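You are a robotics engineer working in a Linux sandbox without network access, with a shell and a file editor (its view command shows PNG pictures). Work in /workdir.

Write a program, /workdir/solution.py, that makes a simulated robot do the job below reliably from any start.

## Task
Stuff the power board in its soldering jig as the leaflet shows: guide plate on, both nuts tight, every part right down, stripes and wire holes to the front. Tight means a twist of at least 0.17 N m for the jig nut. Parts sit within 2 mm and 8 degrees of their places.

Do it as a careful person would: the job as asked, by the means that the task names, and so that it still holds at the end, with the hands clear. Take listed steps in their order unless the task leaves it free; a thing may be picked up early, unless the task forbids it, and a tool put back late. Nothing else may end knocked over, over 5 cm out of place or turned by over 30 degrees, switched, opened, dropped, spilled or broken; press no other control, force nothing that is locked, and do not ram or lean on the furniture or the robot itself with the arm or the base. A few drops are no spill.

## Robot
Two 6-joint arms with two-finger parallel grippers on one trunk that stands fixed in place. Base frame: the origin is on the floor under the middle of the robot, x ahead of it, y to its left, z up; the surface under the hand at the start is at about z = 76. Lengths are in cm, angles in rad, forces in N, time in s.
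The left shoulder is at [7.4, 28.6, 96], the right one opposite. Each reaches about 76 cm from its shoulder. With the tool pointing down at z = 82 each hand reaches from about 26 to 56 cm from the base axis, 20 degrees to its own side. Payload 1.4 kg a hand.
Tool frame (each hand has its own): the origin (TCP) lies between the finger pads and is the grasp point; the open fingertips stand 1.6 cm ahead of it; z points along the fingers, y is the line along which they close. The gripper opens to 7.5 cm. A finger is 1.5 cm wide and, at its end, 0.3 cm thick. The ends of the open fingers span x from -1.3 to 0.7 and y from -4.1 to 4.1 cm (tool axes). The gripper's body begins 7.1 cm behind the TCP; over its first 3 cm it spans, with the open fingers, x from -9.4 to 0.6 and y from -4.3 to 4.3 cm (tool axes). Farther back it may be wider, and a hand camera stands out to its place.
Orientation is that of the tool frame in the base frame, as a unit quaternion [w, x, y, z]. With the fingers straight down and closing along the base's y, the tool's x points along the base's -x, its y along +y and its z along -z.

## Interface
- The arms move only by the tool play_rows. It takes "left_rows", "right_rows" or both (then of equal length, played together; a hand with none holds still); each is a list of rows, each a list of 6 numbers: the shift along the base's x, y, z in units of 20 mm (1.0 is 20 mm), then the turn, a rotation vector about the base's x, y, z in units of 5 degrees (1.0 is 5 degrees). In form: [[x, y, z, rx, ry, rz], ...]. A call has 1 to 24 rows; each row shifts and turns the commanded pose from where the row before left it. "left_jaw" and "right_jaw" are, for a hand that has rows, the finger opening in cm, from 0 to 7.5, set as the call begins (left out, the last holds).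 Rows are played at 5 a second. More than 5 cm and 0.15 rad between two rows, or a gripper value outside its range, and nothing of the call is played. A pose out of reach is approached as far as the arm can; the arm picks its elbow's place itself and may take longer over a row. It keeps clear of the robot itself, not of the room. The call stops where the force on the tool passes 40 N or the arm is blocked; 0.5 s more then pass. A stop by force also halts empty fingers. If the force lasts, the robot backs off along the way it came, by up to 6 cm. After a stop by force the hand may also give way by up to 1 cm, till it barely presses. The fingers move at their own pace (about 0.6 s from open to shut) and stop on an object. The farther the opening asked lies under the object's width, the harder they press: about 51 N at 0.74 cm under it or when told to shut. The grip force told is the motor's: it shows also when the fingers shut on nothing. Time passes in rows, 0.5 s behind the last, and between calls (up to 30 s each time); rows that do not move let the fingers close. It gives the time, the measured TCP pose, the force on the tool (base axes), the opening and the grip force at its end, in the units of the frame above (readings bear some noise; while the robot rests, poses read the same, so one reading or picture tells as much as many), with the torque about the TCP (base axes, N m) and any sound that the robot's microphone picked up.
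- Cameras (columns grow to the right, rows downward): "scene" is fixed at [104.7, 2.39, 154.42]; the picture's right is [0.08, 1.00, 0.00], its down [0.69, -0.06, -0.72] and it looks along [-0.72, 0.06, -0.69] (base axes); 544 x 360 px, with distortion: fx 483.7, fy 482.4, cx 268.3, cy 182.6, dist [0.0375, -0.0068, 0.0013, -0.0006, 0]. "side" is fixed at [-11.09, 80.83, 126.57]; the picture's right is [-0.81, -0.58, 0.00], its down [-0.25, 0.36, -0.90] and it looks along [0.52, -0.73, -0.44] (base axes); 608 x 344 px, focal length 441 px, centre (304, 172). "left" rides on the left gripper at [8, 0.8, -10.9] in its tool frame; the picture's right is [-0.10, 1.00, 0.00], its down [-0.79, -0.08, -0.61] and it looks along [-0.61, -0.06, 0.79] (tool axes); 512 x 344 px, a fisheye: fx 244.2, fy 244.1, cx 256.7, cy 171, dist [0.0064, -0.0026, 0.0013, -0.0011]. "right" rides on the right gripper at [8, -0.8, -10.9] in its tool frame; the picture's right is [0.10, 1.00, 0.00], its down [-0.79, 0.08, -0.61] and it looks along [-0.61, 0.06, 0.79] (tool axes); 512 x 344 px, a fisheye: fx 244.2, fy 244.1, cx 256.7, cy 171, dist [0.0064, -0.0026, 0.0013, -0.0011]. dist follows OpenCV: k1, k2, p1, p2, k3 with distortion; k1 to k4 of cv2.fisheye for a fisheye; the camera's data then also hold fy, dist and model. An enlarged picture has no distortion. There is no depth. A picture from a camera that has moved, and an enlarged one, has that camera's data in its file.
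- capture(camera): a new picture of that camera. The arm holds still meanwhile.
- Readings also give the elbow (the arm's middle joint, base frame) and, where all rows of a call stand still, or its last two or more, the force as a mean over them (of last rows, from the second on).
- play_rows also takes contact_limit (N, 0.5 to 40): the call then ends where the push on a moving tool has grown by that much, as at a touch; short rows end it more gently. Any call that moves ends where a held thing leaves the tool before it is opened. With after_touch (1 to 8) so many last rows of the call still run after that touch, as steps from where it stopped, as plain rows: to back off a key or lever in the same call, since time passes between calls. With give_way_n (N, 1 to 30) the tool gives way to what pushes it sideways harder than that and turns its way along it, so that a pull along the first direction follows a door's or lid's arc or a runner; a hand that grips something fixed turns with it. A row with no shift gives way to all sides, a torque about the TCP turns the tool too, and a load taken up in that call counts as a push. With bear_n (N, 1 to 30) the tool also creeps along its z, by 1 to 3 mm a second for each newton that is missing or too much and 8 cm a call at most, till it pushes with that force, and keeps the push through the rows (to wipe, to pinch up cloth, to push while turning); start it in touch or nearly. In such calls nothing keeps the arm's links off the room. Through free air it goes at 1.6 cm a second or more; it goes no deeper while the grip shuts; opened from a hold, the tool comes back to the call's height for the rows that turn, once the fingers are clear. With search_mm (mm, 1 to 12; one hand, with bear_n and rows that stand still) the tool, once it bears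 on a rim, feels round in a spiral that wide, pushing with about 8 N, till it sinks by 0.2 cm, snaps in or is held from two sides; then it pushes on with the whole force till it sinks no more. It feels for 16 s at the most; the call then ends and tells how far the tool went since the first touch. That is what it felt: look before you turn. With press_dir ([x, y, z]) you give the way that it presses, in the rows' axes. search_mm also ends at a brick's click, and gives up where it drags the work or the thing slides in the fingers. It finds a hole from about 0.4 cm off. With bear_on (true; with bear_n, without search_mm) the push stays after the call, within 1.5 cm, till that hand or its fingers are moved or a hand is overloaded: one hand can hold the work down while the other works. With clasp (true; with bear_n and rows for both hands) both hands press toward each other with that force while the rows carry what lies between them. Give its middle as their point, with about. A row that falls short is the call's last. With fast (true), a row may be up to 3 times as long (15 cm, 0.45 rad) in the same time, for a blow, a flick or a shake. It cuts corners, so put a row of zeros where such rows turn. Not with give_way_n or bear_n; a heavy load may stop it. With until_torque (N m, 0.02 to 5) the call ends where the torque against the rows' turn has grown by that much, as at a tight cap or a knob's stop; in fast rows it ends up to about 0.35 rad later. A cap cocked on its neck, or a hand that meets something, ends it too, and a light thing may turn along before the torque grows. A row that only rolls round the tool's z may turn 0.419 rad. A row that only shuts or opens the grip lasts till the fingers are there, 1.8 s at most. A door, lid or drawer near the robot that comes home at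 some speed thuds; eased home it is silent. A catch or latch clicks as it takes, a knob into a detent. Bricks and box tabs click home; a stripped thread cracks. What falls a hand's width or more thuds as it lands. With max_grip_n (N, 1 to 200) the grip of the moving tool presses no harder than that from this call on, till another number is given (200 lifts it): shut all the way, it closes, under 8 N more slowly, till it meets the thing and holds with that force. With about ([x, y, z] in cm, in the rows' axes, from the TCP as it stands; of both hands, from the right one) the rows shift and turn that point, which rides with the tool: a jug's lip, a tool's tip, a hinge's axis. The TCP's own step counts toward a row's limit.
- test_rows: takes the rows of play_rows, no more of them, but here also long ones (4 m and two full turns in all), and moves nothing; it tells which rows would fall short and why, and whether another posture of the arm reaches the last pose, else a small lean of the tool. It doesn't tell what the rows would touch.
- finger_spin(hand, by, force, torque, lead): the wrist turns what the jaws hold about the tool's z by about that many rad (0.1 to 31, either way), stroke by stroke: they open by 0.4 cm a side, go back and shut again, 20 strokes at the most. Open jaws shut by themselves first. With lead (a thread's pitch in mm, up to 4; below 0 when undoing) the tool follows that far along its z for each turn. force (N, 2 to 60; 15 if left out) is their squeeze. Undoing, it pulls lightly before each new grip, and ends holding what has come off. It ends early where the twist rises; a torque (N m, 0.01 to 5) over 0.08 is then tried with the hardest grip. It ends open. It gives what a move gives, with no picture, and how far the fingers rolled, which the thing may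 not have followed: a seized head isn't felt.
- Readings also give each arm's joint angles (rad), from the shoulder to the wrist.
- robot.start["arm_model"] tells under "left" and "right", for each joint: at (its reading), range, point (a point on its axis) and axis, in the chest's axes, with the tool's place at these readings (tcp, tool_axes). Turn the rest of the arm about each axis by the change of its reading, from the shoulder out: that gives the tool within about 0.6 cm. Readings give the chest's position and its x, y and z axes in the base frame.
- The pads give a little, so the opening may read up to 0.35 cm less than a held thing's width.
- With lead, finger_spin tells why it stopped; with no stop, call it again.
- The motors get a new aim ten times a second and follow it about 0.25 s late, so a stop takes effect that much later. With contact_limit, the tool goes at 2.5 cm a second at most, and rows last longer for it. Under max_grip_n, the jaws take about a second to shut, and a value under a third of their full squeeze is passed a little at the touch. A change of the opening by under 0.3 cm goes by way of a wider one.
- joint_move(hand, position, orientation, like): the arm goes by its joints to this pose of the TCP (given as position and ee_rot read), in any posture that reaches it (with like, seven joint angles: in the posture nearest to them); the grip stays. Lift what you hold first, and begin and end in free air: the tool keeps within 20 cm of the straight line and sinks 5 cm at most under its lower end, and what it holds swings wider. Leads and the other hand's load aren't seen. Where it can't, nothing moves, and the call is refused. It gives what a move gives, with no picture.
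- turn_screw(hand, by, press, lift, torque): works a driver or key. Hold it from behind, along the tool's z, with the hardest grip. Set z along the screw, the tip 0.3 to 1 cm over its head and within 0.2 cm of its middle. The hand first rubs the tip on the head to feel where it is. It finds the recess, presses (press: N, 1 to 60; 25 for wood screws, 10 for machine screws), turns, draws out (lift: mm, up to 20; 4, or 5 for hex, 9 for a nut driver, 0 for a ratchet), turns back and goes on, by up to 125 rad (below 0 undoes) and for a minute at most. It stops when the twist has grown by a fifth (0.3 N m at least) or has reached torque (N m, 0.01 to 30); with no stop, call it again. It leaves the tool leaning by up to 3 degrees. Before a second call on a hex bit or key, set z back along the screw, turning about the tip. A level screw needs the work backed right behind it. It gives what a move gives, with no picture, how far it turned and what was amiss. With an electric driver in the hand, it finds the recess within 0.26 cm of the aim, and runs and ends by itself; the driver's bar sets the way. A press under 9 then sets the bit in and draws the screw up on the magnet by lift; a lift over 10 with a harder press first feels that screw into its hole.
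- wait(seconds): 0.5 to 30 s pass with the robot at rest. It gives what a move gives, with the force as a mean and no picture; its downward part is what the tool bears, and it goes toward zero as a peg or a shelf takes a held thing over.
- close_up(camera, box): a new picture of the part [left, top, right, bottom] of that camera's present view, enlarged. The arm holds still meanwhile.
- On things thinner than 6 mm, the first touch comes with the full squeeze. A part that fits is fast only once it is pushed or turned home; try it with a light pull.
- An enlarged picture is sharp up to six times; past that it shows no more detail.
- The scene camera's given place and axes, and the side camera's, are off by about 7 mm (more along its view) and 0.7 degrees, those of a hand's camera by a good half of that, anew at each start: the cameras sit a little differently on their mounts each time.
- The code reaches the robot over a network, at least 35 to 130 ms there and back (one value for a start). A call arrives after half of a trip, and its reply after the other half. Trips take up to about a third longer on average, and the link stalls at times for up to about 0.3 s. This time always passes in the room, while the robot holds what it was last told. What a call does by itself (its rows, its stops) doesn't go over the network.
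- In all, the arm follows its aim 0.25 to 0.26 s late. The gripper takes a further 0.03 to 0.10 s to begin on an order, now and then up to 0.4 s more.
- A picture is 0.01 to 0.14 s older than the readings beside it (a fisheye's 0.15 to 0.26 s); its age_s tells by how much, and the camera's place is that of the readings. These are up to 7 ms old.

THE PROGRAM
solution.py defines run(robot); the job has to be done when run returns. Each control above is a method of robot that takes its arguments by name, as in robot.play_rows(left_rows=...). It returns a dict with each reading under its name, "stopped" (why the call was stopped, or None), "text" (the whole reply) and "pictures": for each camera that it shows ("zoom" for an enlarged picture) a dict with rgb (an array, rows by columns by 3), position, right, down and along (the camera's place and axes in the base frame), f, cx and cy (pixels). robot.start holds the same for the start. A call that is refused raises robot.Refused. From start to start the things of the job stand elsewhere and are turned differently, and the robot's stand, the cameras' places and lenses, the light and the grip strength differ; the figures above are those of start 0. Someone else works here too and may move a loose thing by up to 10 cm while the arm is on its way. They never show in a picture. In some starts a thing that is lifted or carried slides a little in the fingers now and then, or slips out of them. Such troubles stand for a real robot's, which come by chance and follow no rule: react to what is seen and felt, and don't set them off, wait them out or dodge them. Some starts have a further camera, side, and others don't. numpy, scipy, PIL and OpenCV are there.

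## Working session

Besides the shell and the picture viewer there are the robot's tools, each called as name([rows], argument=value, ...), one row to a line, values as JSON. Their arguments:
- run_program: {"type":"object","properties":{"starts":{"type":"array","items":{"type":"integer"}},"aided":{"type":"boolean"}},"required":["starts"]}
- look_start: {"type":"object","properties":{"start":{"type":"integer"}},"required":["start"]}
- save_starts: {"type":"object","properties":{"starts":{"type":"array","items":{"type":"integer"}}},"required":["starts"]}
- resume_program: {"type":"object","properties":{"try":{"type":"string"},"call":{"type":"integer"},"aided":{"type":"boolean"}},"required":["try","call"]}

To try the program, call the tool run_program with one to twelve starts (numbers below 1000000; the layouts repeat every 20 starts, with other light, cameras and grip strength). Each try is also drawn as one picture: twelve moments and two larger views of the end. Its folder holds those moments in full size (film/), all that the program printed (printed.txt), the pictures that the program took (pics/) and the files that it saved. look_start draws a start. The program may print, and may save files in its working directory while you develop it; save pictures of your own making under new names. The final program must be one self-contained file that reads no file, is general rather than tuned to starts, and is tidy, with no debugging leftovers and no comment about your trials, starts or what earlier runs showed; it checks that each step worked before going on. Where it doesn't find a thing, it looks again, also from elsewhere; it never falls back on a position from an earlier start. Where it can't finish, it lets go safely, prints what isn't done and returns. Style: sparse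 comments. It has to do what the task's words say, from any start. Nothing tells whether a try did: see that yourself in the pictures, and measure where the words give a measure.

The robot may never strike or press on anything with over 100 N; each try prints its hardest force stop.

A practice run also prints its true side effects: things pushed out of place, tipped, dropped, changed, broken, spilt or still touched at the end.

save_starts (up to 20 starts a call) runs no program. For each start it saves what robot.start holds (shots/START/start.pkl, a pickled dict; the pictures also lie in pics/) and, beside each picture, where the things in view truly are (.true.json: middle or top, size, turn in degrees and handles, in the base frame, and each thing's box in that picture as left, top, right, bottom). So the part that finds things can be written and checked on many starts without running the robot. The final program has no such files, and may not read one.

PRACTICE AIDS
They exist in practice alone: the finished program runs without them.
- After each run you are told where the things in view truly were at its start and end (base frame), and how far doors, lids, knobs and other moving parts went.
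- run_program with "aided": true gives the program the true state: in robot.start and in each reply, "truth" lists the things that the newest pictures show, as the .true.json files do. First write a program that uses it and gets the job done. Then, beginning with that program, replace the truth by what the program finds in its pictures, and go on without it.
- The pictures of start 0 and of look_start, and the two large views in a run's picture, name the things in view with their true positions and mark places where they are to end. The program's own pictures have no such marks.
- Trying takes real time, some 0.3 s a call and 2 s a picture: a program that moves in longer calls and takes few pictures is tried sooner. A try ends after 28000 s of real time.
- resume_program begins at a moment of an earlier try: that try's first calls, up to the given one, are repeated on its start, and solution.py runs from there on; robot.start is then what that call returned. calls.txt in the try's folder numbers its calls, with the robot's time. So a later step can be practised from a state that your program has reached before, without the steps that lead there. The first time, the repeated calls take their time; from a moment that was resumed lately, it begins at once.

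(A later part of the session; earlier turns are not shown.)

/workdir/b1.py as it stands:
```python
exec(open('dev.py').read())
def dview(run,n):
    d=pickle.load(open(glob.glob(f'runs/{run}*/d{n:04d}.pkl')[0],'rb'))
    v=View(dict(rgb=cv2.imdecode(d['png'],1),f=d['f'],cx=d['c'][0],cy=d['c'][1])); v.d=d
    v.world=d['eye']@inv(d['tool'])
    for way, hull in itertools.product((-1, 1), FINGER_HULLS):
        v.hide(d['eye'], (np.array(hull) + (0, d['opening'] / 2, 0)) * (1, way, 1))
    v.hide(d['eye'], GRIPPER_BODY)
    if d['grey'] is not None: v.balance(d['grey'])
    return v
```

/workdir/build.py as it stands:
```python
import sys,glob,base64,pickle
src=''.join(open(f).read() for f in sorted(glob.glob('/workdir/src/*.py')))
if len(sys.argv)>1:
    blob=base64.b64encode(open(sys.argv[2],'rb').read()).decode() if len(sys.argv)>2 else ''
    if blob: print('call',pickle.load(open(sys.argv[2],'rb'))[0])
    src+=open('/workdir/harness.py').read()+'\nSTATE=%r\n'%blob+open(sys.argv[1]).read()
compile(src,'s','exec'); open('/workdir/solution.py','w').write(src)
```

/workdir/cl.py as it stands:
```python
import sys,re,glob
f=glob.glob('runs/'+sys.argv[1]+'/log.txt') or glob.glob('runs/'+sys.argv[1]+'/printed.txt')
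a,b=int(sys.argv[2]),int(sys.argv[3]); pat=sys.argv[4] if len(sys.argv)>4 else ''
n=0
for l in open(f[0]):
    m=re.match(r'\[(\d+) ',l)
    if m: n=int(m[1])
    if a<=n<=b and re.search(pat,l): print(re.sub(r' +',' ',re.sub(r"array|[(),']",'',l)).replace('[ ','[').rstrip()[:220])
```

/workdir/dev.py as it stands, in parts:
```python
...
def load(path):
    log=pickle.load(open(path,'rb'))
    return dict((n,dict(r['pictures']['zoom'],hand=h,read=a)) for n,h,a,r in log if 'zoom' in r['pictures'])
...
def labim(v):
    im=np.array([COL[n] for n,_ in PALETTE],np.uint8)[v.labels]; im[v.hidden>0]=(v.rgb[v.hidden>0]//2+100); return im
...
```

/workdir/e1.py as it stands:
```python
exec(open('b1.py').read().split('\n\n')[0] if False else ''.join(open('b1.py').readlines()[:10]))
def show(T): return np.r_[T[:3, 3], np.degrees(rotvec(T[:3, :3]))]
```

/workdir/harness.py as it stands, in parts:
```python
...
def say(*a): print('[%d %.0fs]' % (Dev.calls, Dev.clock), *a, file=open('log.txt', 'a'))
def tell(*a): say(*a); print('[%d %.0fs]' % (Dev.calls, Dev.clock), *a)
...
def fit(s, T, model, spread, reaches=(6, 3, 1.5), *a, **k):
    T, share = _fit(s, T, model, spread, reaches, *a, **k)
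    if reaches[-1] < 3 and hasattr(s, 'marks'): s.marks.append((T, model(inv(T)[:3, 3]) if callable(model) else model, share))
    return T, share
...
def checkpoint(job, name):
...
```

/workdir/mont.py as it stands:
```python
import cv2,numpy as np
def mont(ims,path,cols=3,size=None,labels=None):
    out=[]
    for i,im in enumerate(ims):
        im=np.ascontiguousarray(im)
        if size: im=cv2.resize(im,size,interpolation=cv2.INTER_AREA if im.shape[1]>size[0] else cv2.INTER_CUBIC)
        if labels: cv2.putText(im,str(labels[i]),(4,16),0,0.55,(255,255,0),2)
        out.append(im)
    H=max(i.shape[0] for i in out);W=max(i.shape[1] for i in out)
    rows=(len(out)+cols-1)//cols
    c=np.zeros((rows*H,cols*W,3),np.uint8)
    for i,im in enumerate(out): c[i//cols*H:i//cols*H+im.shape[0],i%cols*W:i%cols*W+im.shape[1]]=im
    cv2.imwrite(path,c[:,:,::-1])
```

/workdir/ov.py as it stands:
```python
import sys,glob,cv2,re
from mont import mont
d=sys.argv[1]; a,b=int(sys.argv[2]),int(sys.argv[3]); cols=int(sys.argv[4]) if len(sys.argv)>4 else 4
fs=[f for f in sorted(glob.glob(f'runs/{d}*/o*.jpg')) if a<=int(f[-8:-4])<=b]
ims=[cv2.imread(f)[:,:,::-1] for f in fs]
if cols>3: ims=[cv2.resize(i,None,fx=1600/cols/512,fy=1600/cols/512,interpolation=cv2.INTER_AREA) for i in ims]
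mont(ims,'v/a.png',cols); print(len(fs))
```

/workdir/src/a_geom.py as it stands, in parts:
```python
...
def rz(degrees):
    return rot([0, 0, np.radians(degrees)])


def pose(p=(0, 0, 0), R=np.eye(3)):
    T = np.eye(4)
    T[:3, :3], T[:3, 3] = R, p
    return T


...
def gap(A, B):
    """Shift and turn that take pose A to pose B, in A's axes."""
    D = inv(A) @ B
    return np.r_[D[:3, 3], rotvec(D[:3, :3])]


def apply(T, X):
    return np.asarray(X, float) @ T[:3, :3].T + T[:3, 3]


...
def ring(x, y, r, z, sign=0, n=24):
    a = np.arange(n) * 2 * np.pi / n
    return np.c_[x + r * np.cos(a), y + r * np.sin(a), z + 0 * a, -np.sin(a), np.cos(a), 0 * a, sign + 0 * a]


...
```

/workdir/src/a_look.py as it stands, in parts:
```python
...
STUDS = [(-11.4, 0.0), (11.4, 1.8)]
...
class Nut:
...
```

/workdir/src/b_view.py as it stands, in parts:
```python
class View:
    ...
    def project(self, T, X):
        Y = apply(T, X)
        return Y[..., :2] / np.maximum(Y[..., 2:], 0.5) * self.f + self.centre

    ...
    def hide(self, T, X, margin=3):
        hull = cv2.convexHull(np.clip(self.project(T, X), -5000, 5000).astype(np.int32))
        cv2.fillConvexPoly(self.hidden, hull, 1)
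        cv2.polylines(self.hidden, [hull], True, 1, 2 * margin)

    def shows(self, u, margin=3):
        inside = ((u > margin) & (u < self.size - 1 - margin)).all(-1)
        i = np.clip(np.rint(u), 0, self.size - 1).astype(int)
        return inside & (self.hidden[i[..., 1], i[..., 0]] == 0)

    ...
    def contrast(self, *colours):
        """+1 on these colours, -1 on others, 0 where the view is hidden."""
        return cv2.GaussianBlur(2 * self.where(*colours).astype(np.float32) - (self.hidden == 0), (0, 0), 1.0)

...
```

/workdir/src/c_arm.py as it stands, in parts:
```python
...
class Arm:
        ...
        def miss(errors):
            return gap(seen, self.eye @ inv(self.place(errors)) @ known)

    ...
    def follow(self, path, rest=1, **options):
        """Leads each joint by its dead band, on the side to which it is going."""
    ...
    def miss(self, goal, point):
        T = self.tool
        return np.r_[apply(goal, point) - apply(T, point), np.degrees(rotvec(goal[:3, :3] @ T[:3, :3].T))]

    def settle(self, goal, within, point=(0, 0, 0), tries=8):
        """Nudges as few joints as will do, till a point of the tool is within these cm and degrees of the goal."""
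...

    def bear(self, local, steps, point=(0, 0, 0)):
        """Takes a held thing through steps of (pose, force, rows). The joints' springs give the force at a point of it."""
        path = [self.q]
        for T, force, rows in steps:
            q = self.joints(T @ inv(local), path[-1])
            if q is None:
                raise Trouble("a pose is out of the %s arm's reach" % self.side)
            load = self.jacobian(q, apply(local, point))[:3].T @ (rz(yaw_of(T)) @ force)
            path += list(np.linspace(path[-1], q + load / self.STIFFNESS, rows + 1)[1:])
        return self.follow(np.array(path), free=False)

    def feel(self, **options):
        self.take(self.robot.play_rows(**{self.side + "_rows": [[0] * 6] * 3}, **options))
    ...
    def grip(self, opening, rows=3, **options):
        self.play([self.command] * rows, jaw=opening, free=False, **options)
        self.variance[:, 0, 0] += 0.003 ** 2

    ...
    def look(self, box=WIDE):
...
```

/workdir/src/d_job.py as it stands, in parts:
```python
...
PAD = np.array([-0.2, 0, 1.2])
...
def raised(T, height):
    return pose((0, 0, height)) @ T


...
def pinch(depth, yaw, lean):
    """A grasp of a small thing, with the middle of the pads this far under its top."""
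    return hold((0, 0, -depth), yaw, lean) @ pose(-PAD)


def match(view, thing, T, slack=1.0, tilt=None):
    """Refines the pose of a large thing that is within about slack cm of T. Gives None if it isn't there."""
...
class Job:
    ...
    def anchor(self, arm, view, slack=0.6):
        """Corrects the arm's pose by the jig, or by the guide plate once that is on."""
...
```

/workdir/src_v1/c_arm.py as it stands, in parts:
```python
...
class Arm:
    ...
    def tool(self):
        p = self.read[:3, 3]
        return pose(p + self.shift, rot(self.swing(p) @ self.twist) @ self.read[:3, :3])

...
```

```bash
cd /workdir && ls runs/018_start2/pics; python - <<'E'
import cv2,glob,numpy as np
from mont import mont
fs=sorted(glob.glob('runs/018_start2/pics/*.png'))
ims=[cv2.imread(f)[:,:,::-1] for f in fs]
print([(f[-16:],i.shape) for f,i in zip(fs,ims)])
sel=[np.clip((i/255.)**0.6*255,0,255).astype(np.uint8) for f,i in zip(fs,ims) if 'zoom' in f]
mont([sel[1],sel[2],sel[-1]],'v/a.png',3)
E
```

```text
082_zoom.json
082_zoom.png
083_zoom.json
083_zoom.png
084_scene.json
084_scene.png
085_zoom.json
085_zoom.png
087_zoom.json
087_zoom.png
088_zoom.json
088_zoom.png
089_scene.json
089_scene.png
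091_zoom.json
091_zoom.png
092_zoom.json
092_zoom.png
093_scene.json
093_scene.png
095_zoom.json
095_zoom.png
096_zoom.json
096_zoom.png
097_scene.json
097_scene.png
[('ics/082_zoom.png', (512, 512, 3)), ('ics/083_zoom.png', (512, 512, 3)), ('cs/084_scene.png', (360, 544, 3)), ('ics/085_zoom.png', (358, 544, 3)), ('ics/087_zoom.png', (512, 512, 3)), ('ics/088_zoom.png', (512, 512, 3)), ('cs/089_scene.png', (360, 544, 3)), ('ics/091_zoom.png', (512, 512, 3)), ('ics/092_zoom.png', (512, 512, 3)), ('cs/093_scene.png', (360, 544, 3)), ('ics/095_zoom.png', (512, 512, 3)), ('ics/096_zoom.png', (512, 512, 3)), ('cs/097_scene.png', (360, 544, 3))]
```

View /workdir/v/a.png

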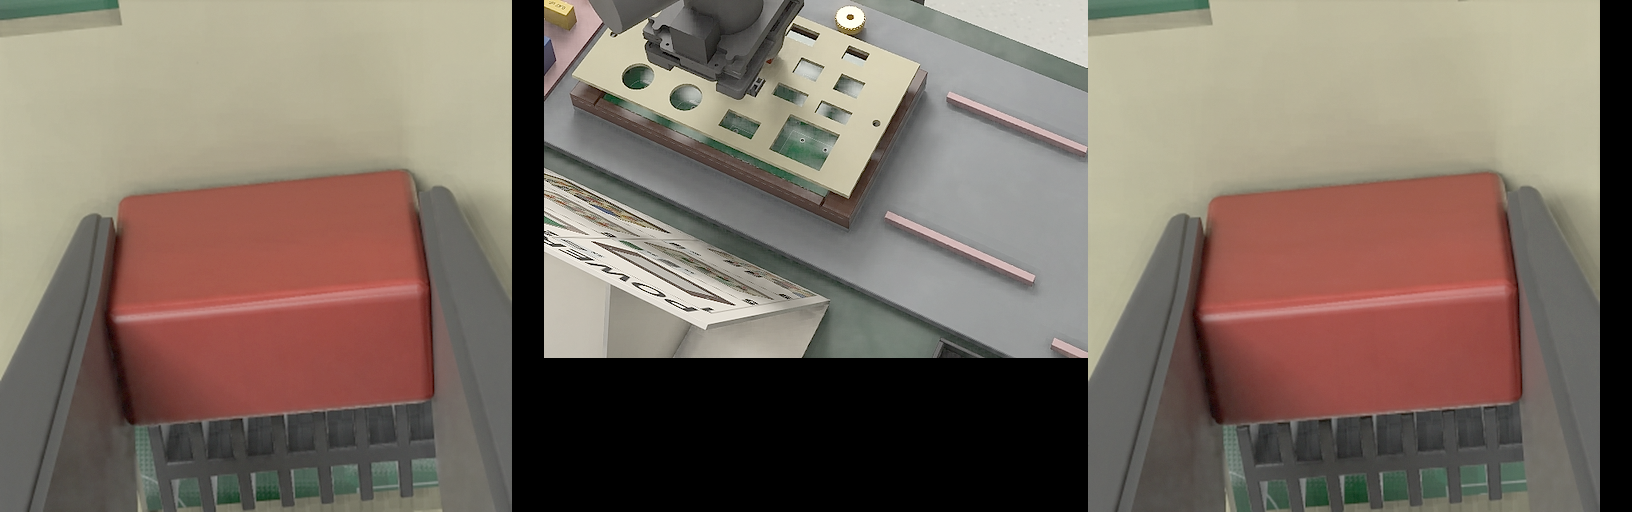

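```bash
cd /workdir && cat > e4.py <<'E'
exec(open('e1.py').read())
ims=[]
for run,ns in (('017_start1',(70,71,73,75,77,79,80,82)),('017_start4',(80,81,83,85,87,89,90))):
  cp=pickle.load(open(f'runs/{run}/cp_plate.pkl','rb'))[1]
  for n in range(ns[0],ns[0]+45):
    if not glob.glob(f'runs/{run}/d{n:04d}.pkl'): continue
    v=dview(run,n); m=v.d['marks']
    if not m: continue
    P=v.world@cp['where']['Plate']
    s=match(v,Plate,P,0.6)
    if s is None: continue
    for st in STUDS:
        u=v.project(s,[(*st,0.7)])[0]; d=apply(s,(*st,0))[2]
        if (u>40).all() and (u<v.size-40).all() and v.shows(u) and d<19:
            c=u.astype(int); im=cv2.resize(v.rgb[c[1]-35:c[1]+35,c[0]-35:c[0]+35],None,fx=5,fy=5,interpolation=cv2.INTER_CUBIC)
            for z in (0,1.0,1.5):
                for p in (v.project(s,ring(*st,0.3,z,n=12)[:,:3])-c+35.5)*5: cv2.circle(im,tuple(int(a) for a in p),1,(255,0,255) if z==1 else (0,255,255),-1)
            ims.append(im)
print(len(ims)); mont(ims[:12],'v/a.png',4)
E
python e4.py
```

```text
6
```

View /workdir/v/a.png

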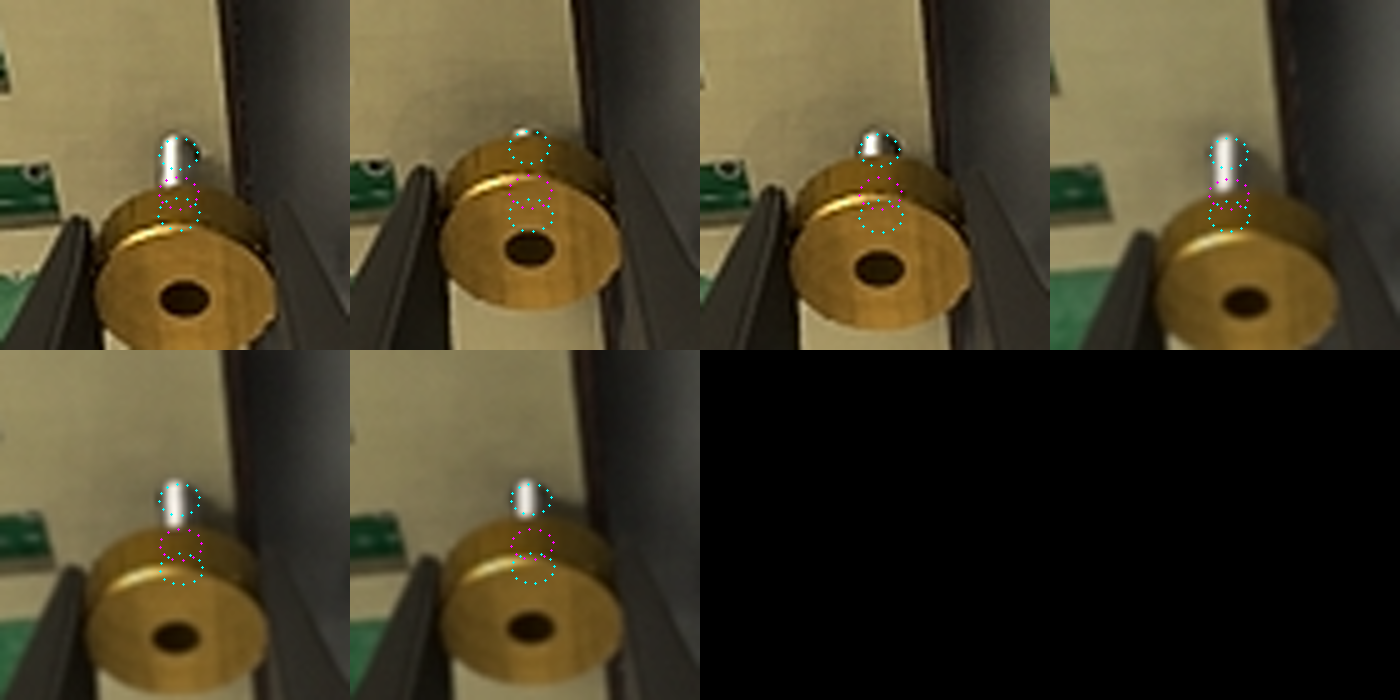

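```bash
cd /workdir && cat > e4.py <<'E'
exec(open('e1.py').read())
ims=[]
for run in ('017_start1','017_start4','017_start3','017_start6'):
  n0,cp=pickle.load(open(f'runs/{run}/cp_plate.pkl','rb'))
  for n in range(n0-12,n0+8):
    if not glob.glob(f'runs/{run}/d{n:04d}.pkl'): continue
    v=dview(run,n); m=v.d['marks']
    if not m: continue
    P=v.world@cp['where']['Plate']
    s=match(v,Plate,P,1.0)
    if s is None: continue
    for st in STUDS:
        u=v.project(s,[(*st,0.7)])[0]; d=apply(s,(*st,0))[2]
        if (u>26).all() and (u<v.size-26).all() and v.shows(u) and d<22:
            c=u.astype(int); im=cv2.resize(v.rgb[c[1]-25:c[1]+25,c[0]-25:c[0]+25],None,fx=7,fy=7,interpolation=cv2.INTER_CUBIC)
            for z in (0,1.0,1.5):
                for p in (v.project(s,ring(*st,0.3,z,n=12)[:,:3])-c+25.5)*7: cv2.circle(im,tuple(int(a) for a in p),1,(255,0,255) if z==1 else (0,255,255),-1)
            ims.append((d,im))
print(len(ims)); mont([i for d,i in sorted(ims,key=lambda a:a[0])[:8]],'v/a.png',4)
E
python e4.py
```

```text
8
```

View /workdir/v/a.png

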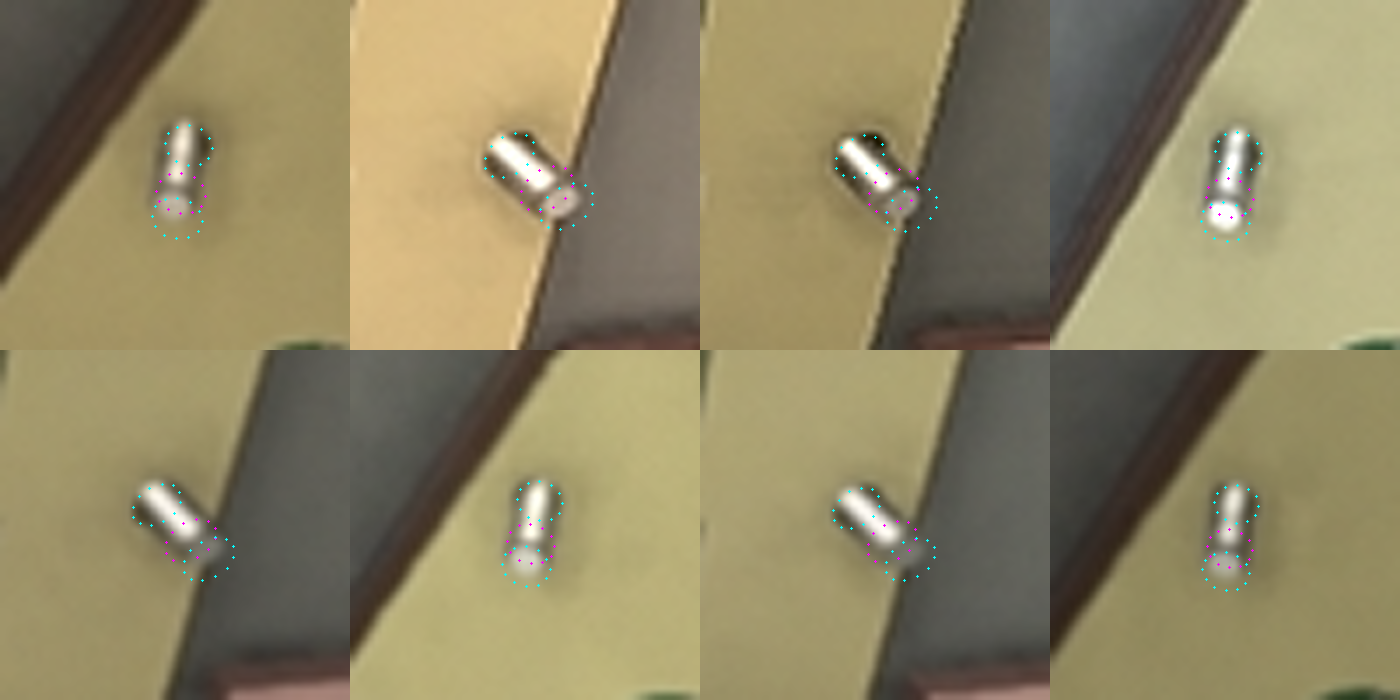

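```bash
cd /workdir && python - <<'E'
s=open('src/c_arm.py').read()
s=s.replace("def bear(self, local, steps, point=(0, 0, 0)):","def bear(self, local, steps, point=(0, 0, 0), free=False, **options):")
s=s.replace("return self.follow(np.array(path), free=False)\n\n    def feel","return self.follow(np.array(path), free=free, **options)\n\n    def feel")
open('src/c_arm.py','w').write(s)
E
cat > x2.py <<'E'
def script(job):
    arm=job.left; axis,lean,first,last=job.turn
    tq=lambda: arm.reply[arm.side+'_wrist_torque']
    grasp=pinch(0.25,0,lean); height=2.0
    def at(z,yaw): return raised(axis,z)@pose(R=rz(yaw))
    def truth(): return [(t['centre'],t.get('yaw')) for t in getattr(Dev,'truth',[]) if 'nut' in t['name']]
    def back():
        nonlocal height
        arm.grip(4.4,rows=2)
        n=int((first-last)/22)+2
        arm.bear(inv(grasp),[(at(height+0.5,y),(0,0,0),1) for y in np.linspace(last,first,n)]+[(at(height,first),(0,0,0),2)],free=True,fast=True)
        say('back',arm.miss(at(height,first)@grasp,PAD))
        v=arm.look(); v0=v.hidden.copy(); v.hide(v.world@at(height,0),Nut.solid); ok=job.anchor(arm,v); v.hidden=v0
        T,share=v.fit(v.world@at(height,0),Nut.edges,(0.03,0.03,0.3,0.002,0.002,0.002),(5,3,2,1.5),v.contrast(*Nut.colours)*30)
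        g=gap(axis,inv(v.world)@T); say('nut',ok,g[:3],round(share,2),truth())
        if share>0.55: height=g[2]
        arm.settle(at(height,first)@grasp,(0.25,0.25,0.15,2,2,4),PAD,3)
    def turn(jaw,a,b,stepdeg=16,**o):
        local=inv(arm.tool)@at(height,a)
        n=int((a-b)/stepdeg)+2
        arm.bear(local,[(at(height-0.1*(a-y)/360,y),(0,0,0),1) for y in np.linspace(a,b,n)],fast=True,**o)
        say('turned',gap(at(height,b),arm.tool@local)*[1,1,1,57,57,57],tq(),arm.opening,arm.squeeze)
        return tq()[2]
    for i in range(24):
        back(); arm.grip(2.2,rows=2)
        t=turn(2.2,first,last)
        tell(i,'height %.2f'%height,'torque',t,arm.squeeze)
        if i==9: checkpoint(job,'mid')
        if t>0.22: break
    checkpoint(job,'seated')
    back()
    y=first
    for jaw in (2.3,2.2,2.1,2.0,1.85,1.7,0):
        arm.grip(3.2,rows=2); arm.grip(jaw,rows=3)
        t=turn(jaw,y,y-28,4); y-=28
        tell(jaw,'torque',t,arm.squeeze,arm.opening,truth())
    arm.grip(4.4); arm.look()
E
python build.py x2.py runs/017_start1/cp_nuton.pkl
```

```text
call 110
```

resume_program(try="runs/017_start1", call=110, aided=true)

```text
start 1: the program ran to its end; ended at 501 s after 195 calls; force stops 0; side effects: none; picture: runs/019_start1/film.png
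truly, at the start (base frame, cm): bare power board middle [45.2, 30.5, 79.0], turned 0.0 degrees; guide plate middle [45.2, 45.5, 78.9], turned 0.0 degrees; transformer middle [52.4, -8.4, 78.8], turned -90.0 degrees; ring choke middle [52.4, -15.2, 78.9], turned -90.0 degrees; large capacitor middle [52.4, -21.6, 79.0], turned -90.0 degrees; large capacitor middle [52.4, -27.6, 79.0], turned -90.0 degrees; small capacitor middle [47.2, -21.6, 78.5], turned -90.0 degrees; small capacitor middle [47.2, -27.6, 78.5], turned -90.0 degrees; film capacitor middle [47.0, -8.4, 78.3], turned -90.0 degrees; film capacitor middle [47.0, -14.8, 78.3], turned -90.0 degrees; relay middle [42.2, -8.4, 78.3], turned -90.0 degrees; relay middle [42.2, -14.8, 78.3], turned -90.0 degrees; relay middle [42.2, -21.6, 78.3], turned -90.0 degrees; relay middle [42.2, -27.6, 78.3], turned -90.0 degrees; three-way terminal middle [37.6, -14.8, 78.3], turned -90.0 degrees; three-way terminal middle [37.6, -21.6, 78.3], turned -90.0 degrees
truly, at the end (base frame, cm): bare power board middle [46.4, 9.9, 80.2], turned -90.0 degrees; guide plate middle [46.2, 14.8, 82.3], turned -90.0 degrees; transformer middle [52.4, -8.4, 78.8], turned -90.0 degrees; ring choke middle [52.4, -15.2, 78.9], turned -90.0 degrees; large capacitor middle [52.4, -21.6, 79.0], turned -90.0 degrees; large capacitor middle [52.4, -27.6, 79.0], turned -90.0 degrees; small capacitor middle [47.2, -21.6, 78.5], turned -90.0 degrees; small capacitor middle [47.2, -27.6, 78.5], turned -90.0 degrees; film capacitor middle [47.0, -8.4, 78.3], turned -90.0 degrees; film capacitor middle [47.0, -14.8, 78.3], turned -90.0 degrees; relay middle [42.2, -8.4, 78.3], turned -90.0 degrees; relay middle [42.2, -14.8, 78.3],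 turned -90.0 degrees; relay middle [42.2, -21.6, 78.3], turned -90.0 degrees; relay middle [42.2, -27.6, 78.3], turned -90.0 degrees; three-way terminal middle [37.6, -14.8, 78.3], turned -90.0 degrees; three-way terminal middle [37.6, -21.6, 78.3], turned -90.0 degrees
[118 165s] 0 height 2.00 torque 0.04 0.2
[126 179s] 1 height 2.00 torque 0.06 0.2
[134 193s] 2 height 2.00 torque 0.04 0.1
[142 206s] 3 height 2.00 torque 0.07 0.1
[148 218s] 4 height 2.00 torque 0.06 0.1
[155 231s] 5 height 2.00 torque 0.09 0.1
[163 245s] 6 height 2.00 torque 0.08 0.1
[171 258s] 7 height 2.00 torque 0.06 0.1
[178 271s] 8 height 1.46 torque 0.03 0.2
[185 284s] 9 height 1.46 torque 0.05 0.0
[192 296s] 10 height 1.46 torque 0.07 0.0
[198 308s] 11 height 1.46 torque 0.05 0.2
[206 322s] 12 height 1.46 torque 0.03 0.2
[214 336s] 13 height 1.20 torque 0.06 0.0
[221 349s] 14 height 1.24 torque 0.07 0.0
[227 360s] 15 height 1.24 torque 0.05 0.0
[235 374s] 16 height 1.24 torque 0.07 0.1
[243 388s] 17 height 1.27 torque 0.05 0.1
[250 400s] 18 height 1.26 torque 0.12 0.1
[256 412s] 19 height 1.25 torque 0.07 0.1
[262 424s] 20 height 1.25 torque 0.06 0.0
[268 435s] 21 height 1.26 torque 0.09 0.0
[273 445s] 22 height 1.15 torque 0.1 0.0
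[278 456s] 23 height 1.15 torque 0.06 0.0
[285 468s] 2.3 torque 0.09 0.1 2.32 []
[288 473s] 2.2 torque 0.08 0.1 2.2 []
[291 478s] 2.1 torque 0.07 0.1 2.13 []
[294 484s] 2.0 torque 0.06 0.0 2.02 []
[297 489s] 1.85 torque 0.06 0.0 1.84 []
[300 494s] 1.7 torque 0.08 0.0 1.74 []
[303 500s] 0 torque 0.12 57.8 0.52 []
[305 501s] END wall 1300
```

```bash
cd /workdir && python cl.py 019_start1 110 135; python ov.py 019_start1 110 200 4
```

```text
[111 152s] grip 4.4 4.35 0.0
[112 156s] back [-0.06 0.8 -0.68 1.65 -0.47 0.71]
[113 156s] observe left [0.78 -0.43 -1.89 2.16 0.04 -2.92] 214
[113 156s] nut True [0. 0.02 1.84] 0.3 []
[116 160s] settle True 3 [0.04 -0.11 -0.01 -0.51 -1.99 0.02]
[117 161s] grip 2.2 2.21 0.1
[118 165s] turned [0.91 -0.39 0.83 2.01 -0.19 3.33] [0.07 -0.07 0.04] 2.21 0.2
[118 165s] 0 height 2.00 torque 0.04 0.2
[119 166s] grip 4.4 4.38 0.0
[120 170s] back [1.12 0.18 0.24 0.5 -2.23 0.82]
[121 170s] nut False [-0. -0.01 2.13] 0.34 []
[124 174s] settle False 3 [0.89 -0.12 0.05 0.09 -2.12 0.17]
[125 175s] grip 2.2 2.23 0.1
[126 179s] turned [-2.66 -1.31 0.41 -1.66 -5.36 1.85] [-0.1 -0.01 0.06] 2.23 0.2
[126 179s] 1 height 2.00 torque 0.06 0.2
[127 180s] grip 4.4 4.42 0.0
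[128 184s] back [-2.29 1.11 -0.1 2.54 4.7 -0.33]
[129 184s] nut False [-0.01 0.03 2.39] 0.28 []
[132 188s] settle True 3 [-0.05 0.17 0.03 0.44 0.84 0.4 ]
[133 189s] grip 2.2 2.27 0.1
[134 193s] turned [-0.17 -0.22 -0.12 -0.24 -1. 1.07] [-0.12 -0.05 0.04] 2.27 0.1
[134 193s] 2 height 2.00 torque 0.04 0.1
[135 194s] grip 4.4 4.41 0.2
12
```

View /workdir/runs/019_start1/film.png

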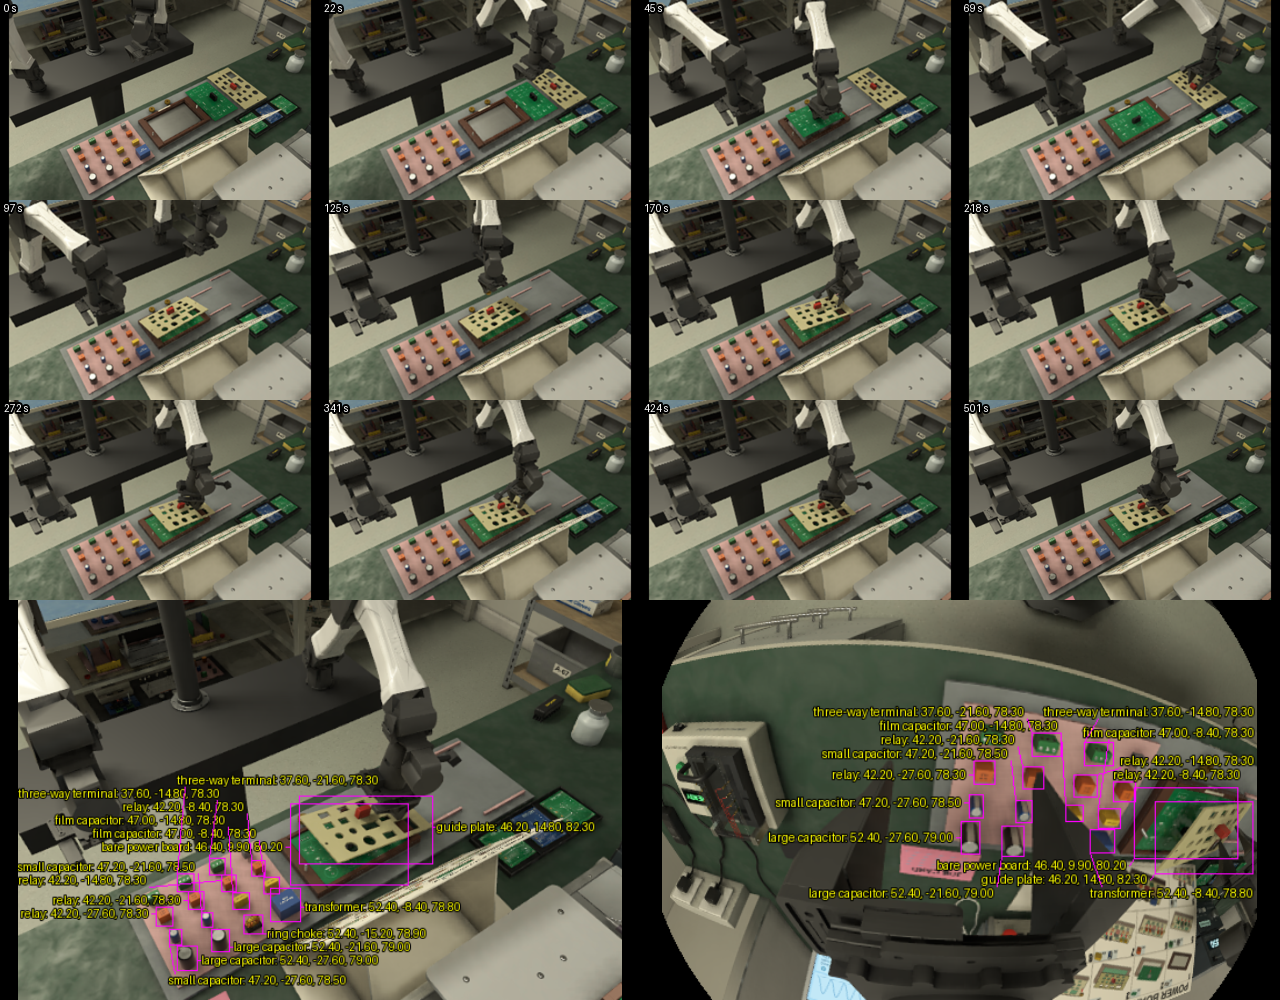

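```bash
cd /workdir && paste <(cut -c1-40 runs/017_start1/calls.txt | sed -n '1,112p') <(cut -c1-40 runs/019_start1/calls.txt | sed -n '1,112p') | awk 'NR<8 || NR%8==0 || (NR>40 && NR<56)'; ls runs; head -5 runs/019_start1/printed.txt
```

```text
1 1.8 s play_rows	1 1.8 s play_rows
2 1.9 s close_up	2 1.9 s close_up
3 3.6 s play_rows	3 3.6 s play_rows
4 3.7 s close_up	4 3.7 s close_up
5 5.5 s play_rows	5 5.5 s play_rows
6 7.0 s play_rows	6 6.9 s play_rows
7 7.1 s close_up	7 7.1 s close_up
8 9.5 s play_rows	8 9.4 s play_rows
16 18.0 s play_rows	16 18.1 s play_rows
24 27.7 s play_rows	24 27.8 s play_rows
32 39.2 s play_rows	32 39.3 s play_rows
40 49.4 s close_up	40 49.3 s close_up
41 50.6 s play_rows	41 50.6 s play_rows
42 50.8 s close_up	42 50.7 s close_up
43 55.6 s play_rows	43 55.5 s play_rows
44 55.7 s close_up	44 55.6 s close_up
45 56.9 s play_rows	45 56.6 s play_rows
46 58.3 s play_rows	46 58.0 s play_rows
47 60.1 s play_rows	47 59.9 s play_rows
48 64.0 s play_rows	48 63.8 s play_rows
49 64.2 s close_up	49 63.8 s close_up
50 65.6 s play_rows	50 65.3 s play_rows
51 65.8 s close_up	51 65.5 s close_up
52 67.4 s play_rows	52 67.1 s play_rows
53 68.4 s play_rows	53 68.1 s play_rows
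54 69.5 s play_rows	54 69.1 s play_rows
55 70.9 s play_rows	55 70.5 s play_rows
56 72.9 s play_rows	56 72.6 s play_rows
64 83.3 s close_up	64 83.1 s close_up
72 97.3 s play_rows	72 97.0 s play_rows
80 107.4 s close_up	80 106.9 s close_up
88 119.7 s play_rows	88 119.3 s play_rows
96 130.0 s play_rows	96 129.4 s play_rows
104 137.6 s play_rows	104 136.9 s play_rows
112 154.9 s play_rows	112 156.2 s play_rows
002_start11
003_start0
004_start0
005_start0
006_start0
007_start0
008_start0
009_start1
009_start2
009_start3
009_start4
009_start5
009_start6
009_start7
009_start8
010_start0
011_start0
011_start1
011_start2
011_start3
012_start3
013_start3
014_start3
015_start3
016_start0
016_start1
016_start2
016_start3
016_start4
016_start5
016_start6
016_start7
017_start1
017_start2
017_start3
017_start4
017_start6
018_start2
019_start1
[118 165s] 0 height 2.00 torque 0.04 0.2
[126 179s] 1 height 2.00 torque 0.06 0.2
[134 193s] 2 height 2.00 torque 0.04 0.1
[142 206s] 3 height 2.00 torque 0.07 0.1
[148 218s] 4 height 2.00 torque 0.06 0.1
```

```bash
cd /workdir && cat > e5.py <<'E'
exec(open('e1.py').read())
for run in ('016_start0','016_start1','016_start5','016_start7'):
    n0,cp=pickle.load(open(f'runs/{run}/cp_plate.pkl','rb'))
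    ns=[int(f[-8:-4]) for f in sorted(glob.glob(f'runs/{run}/d*.pkl')) if int(f[-8:-4])>n0]
    print(run,n0,[(n,dview(run,n).d.get('part')) for n in ns][:40])
run='016_start0'
n0,cp=pickle.load(open(f'runs/{run}/cp_plate.pkl','rb'))
ns=[int(f[-8:-4]) for f in sorted(glob.glob(f'runs/{run}/d*.pkl')) if int(f[-8:-4])>n0]
ims=[dview(run,n).rgb for n in ns[:4]]+[dview(run,n).rgb for n in ns[4:] if dview(run,n).f>0][::3][:8]
mont([cv2.resize(i,(400,400)) for i in ims],'v/a.png',4)
E
python e5.py; cat s2.py
```

```text
016_start0 139 [(141, None), (144, None), (146, None), (148, None), (150, None), (152, (37.6, -8.4, 79.6)), (154, (37.6, -8.4, 79.6)), (157, (37.6, -21.6, 79.6)), (159, (37.6, -21.6, 79.6)), (162, (42.2, -27.6, 79.6)), (164, (42.2, -27.6, 79.6)), (167, (47.2, -27.6, 80)), (169, (47.2, -27.6, 80)), (172, (52.4, -27.6, 81)), (174, (52.4, -27.6, 81)), (177, (52.4, -21.6, 81)), (179, (52.4, -21.6, 81)), (182, (52.4, -15.2, 80.8)), (184, (52.4, -15.2, 80.8)), (187, (52.4, -8.4, 80.6)), (189, (52.4, -8.4, 80.6)), (192, (47, -8.4, 79.7)), (194, (47, -8.4, 79.7)), (197, (47, -14.8, 79.7)), (199, (47, -14.8, 79.7))]
016_start1 143 [(145, None), (148, None), (150, None), (152, None), (154, None), (156, (37.6, -8.4, 79.6)), (158, (37.6, -8.4, 79.6)), (161, (37.6, -21.6, 79.6)), (163, (37.6, -21.6, 79.6)), (166, (42.2, -27.6, 79.6)), (168, (42.2, -27.6, 79.6)), (171, (47.2, -27.6, 80)), (173, (47.2, -27.6, 80)), (176, (52.4, -27.6, 81)), (178, (52.4, -27.6, 81)), (181, (52.4, -21.6, 81)), (183, (52.4, -21.6, 81)), (186, (52.4, -15.2, 80.8)), (188, (52.4, -15.2, 80.8)), (191, (52.4, -8.4, 80.6)), (193, (52.4, -8.4, 80.6)), (196, (47, -8.4, 79.7)), (198, (47, -8.4, 79.7)), (201, (47, -14.8, 79.7)), (203, (47, -14.8, 79.7))]
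016_start5 145 [(147, None), (150, None), (152, None), (154, None), (156, None), (158, (37.6, -8.4, 79.6)), (160, (37.6, -8.4, 79.6)), (163, (37.6, -21.6, 79.6)), (165, (37.6, -21.6, 79.6)), (168, (42.2, -27.6, 79.6)), (170, (42.2, -27.6, 79.6)), (173, (47.2, -27.6, 80)), (175, (47.2, -27.6, 80)), (178, (52.4, -27.6, 81)), (180, (52.4, -27.6, 81)), (183, (52.4, -21.6, 81)), (185, (52.4, -21.6, 81)), (188, (52.4, -15.2, 80.8)), (190, (52.4, -15.2, 80.8)), (193, (52.4, -8.4, 80.6)), (195, (52.4, -8.4, 80.6)), (198, (47, -8.4, 79.7)), (200, (47, -8.4, 79.7)), (203, (47, -14.8, 79.7)), (205, (47, -14.8, 79.7))]
016_start7 112 [(114, None), (117, None), (119, None), (121, None), (123, None), (125, (37.6, -8.4, 79.6)), (127, (37.6, -8.4, 79.6)), (130, (37.6, -21.6, 79.6)), (132, (37.6, -21.6, 79.6)), (135, (42.2, -27.6, 79.6)), (137, (42.2, -27.6, 79.6)), (140, (47.2, -27.6, 80)), (142, (47.2, -27.6, 80)), (145, (52.4, -27.6, 81)), (147, (52.4, -27.6, 81)), (150, (52.4, -21.6, 81)), (152, (52.4, -21.6, 81)), (155, (52.4, -15.2, 80.8)), (157, (52.4, -15.2, 80.8)), (160, (52.4, -8.4, 80.6)), (162, (52.4, -8.4, 80.6)), (165, (47, -8.4, 79.7)), (167, (47, -8.4, 79.7)), (170, (47, -14.8, 79.7)), (172, (47, -14.8, 79.7))]
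def script(job):
    job.where[Plate]=H=job.home
    rng=np.random.default_rng(2); log=[]
    for arm,sg in ((job.left,1),(job.right,-1)):
        arm.band+=arm.PLAY; n=0; P=[]
        while len(P)<36:
            p=(rng.uniform(35,53),rng.uniform(-12,22) if sg>0 else rng.uniform(-16,14),rng.uniform(85.5,88))
            T=pose(p,rz(rng.uniform(-120,120) if len(P)%2 else 0)@ry(-rng.uniform(0,30))@DOWN)
            if arm.reaches(T,0.12): P.append(T)
        P.sort(key=lambda T:round(yaw_of(T@pose(R=DOWN))/40)*100+T[1,3])
        for T in P:
            try:
                q=arm.chain.solve(arm.as_read(T),arm.chain.at)
                n=int(np.abs(q-arm.q).max()/0.1)+2
                path=np.linspace(arm.q,q,n)
                if min(arm.chain.forward(x)[0][2,3] for x in path)<84.5: continue
                arm.follow(path,rest=2)
            except Trouble: continue
            v=arm.look([56,0,456,320]); S=match(v,Plate,v.world@H,2.0)
            if S is None:
                sc,G=v.scan(v.world,H[2,3],Plate.colours,Plate.stencil,yaw_of(H)+np.arange(-9,10,3),H[:3,3],5); S=match(v,Plate,v.world@G,2.0)
            if S is not None:
                t=H@inv(S)@arm.eye; log.append((arm.side,arm.q,arm.read,t,v.doubt,v.points)); arm.is_at(t)
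        arm.go(raised(arm.tool,5)) if arm.reaches(raised(arm.tool,5)) else None
        q=arm.chain.solve(pose((33,28*sg,92),DOWN),arm.chain.at); arm.follow(np.linspace(arm.q,q,24))
    pickle.dump(log,open('err.pkl','wb')); tell(len(log))
```

View /workdir/v/a.png

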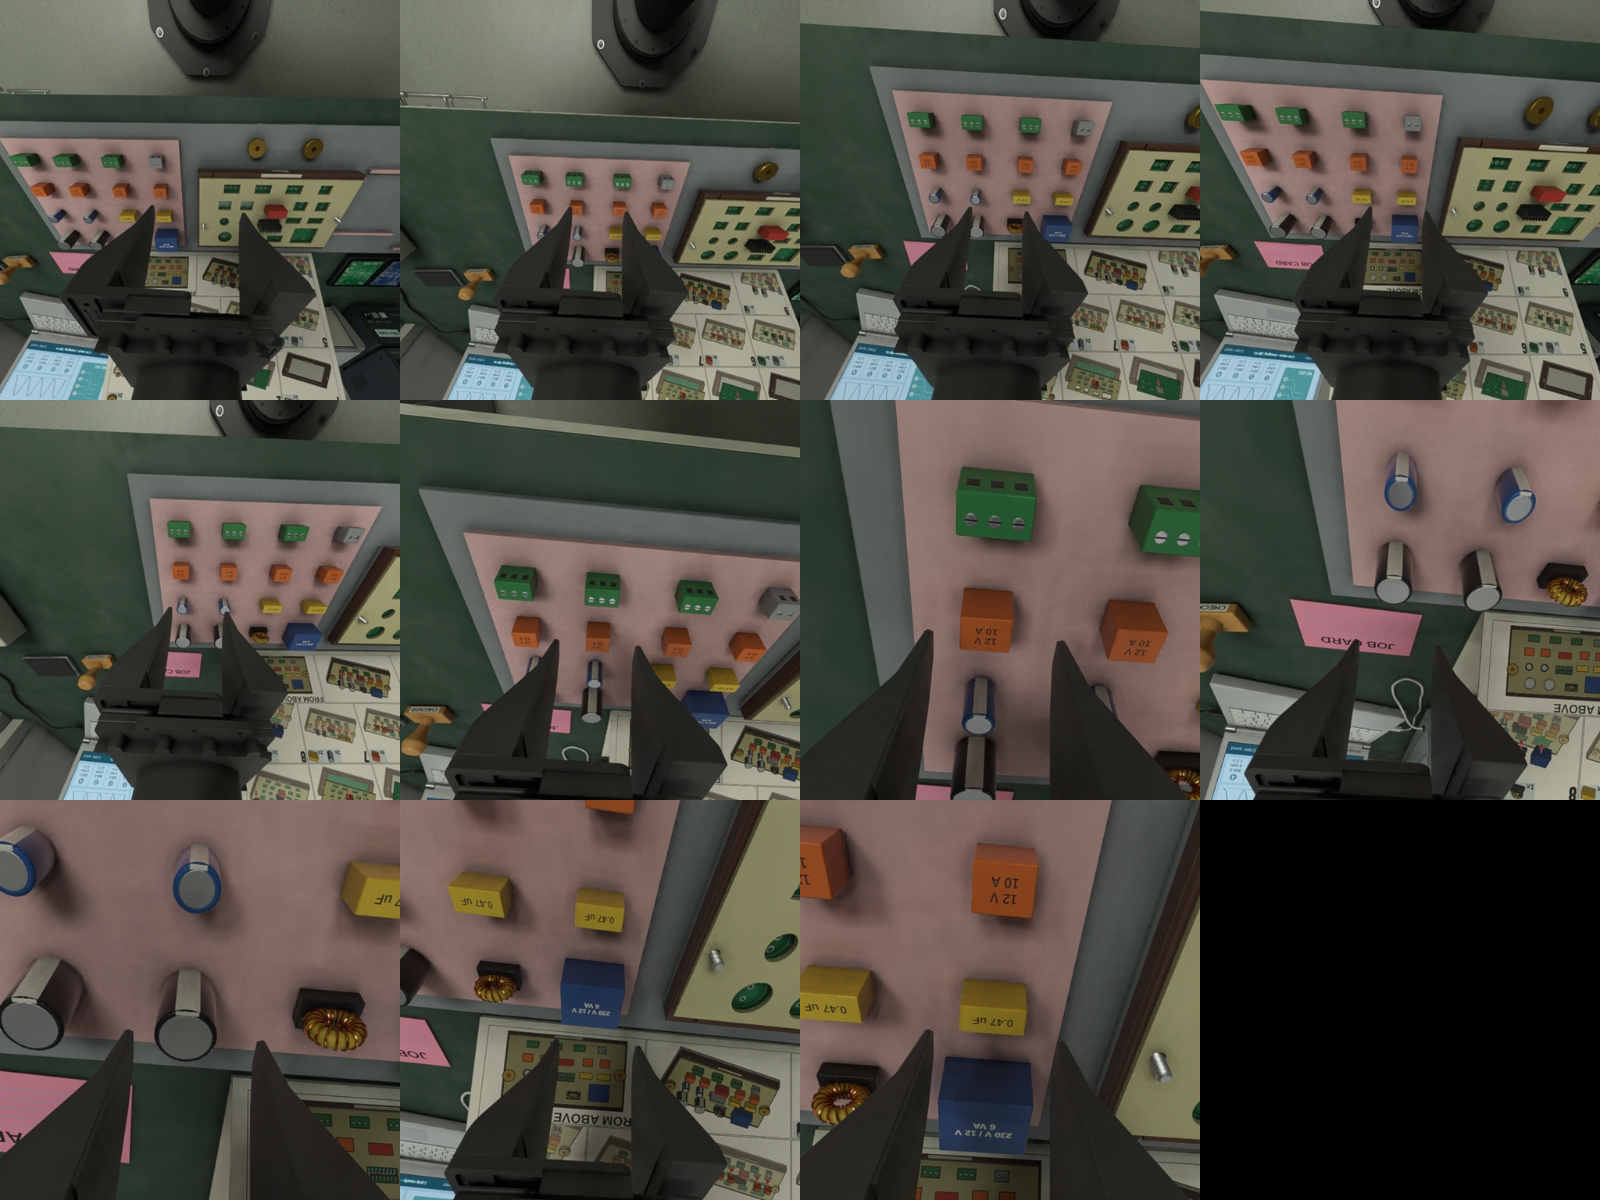

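```bash
cd /workdir && cat > e5.py <<'E'
exec(open('e1.py').read())
ims=[]
for run in ('016_start0','016_start1','016_start5','016_start7'):
    n0,cp=pickle.load(open(f'runs/{run}/cp_plate.pkl','rb'))
    ns=[int(f[-8:-4]) for f in sorted(glob.glob(f'runs/{run}/d*.pkl')) if int(f[-8:-4])>n0]
    v=dview(run,ns[3]); ims+=[cv2.resize(i[70:310,0:300],(400,320)) for i in (v.rgb,labim(v))]
    v=dview(run,ns[16]); ims+=[cv2.resize(i[:410],(400,320)) for i in (v.rgb,labim(v))]
mont(ims,'v/a.png',4)
E
python e5.py
```

```text
(no output)
```

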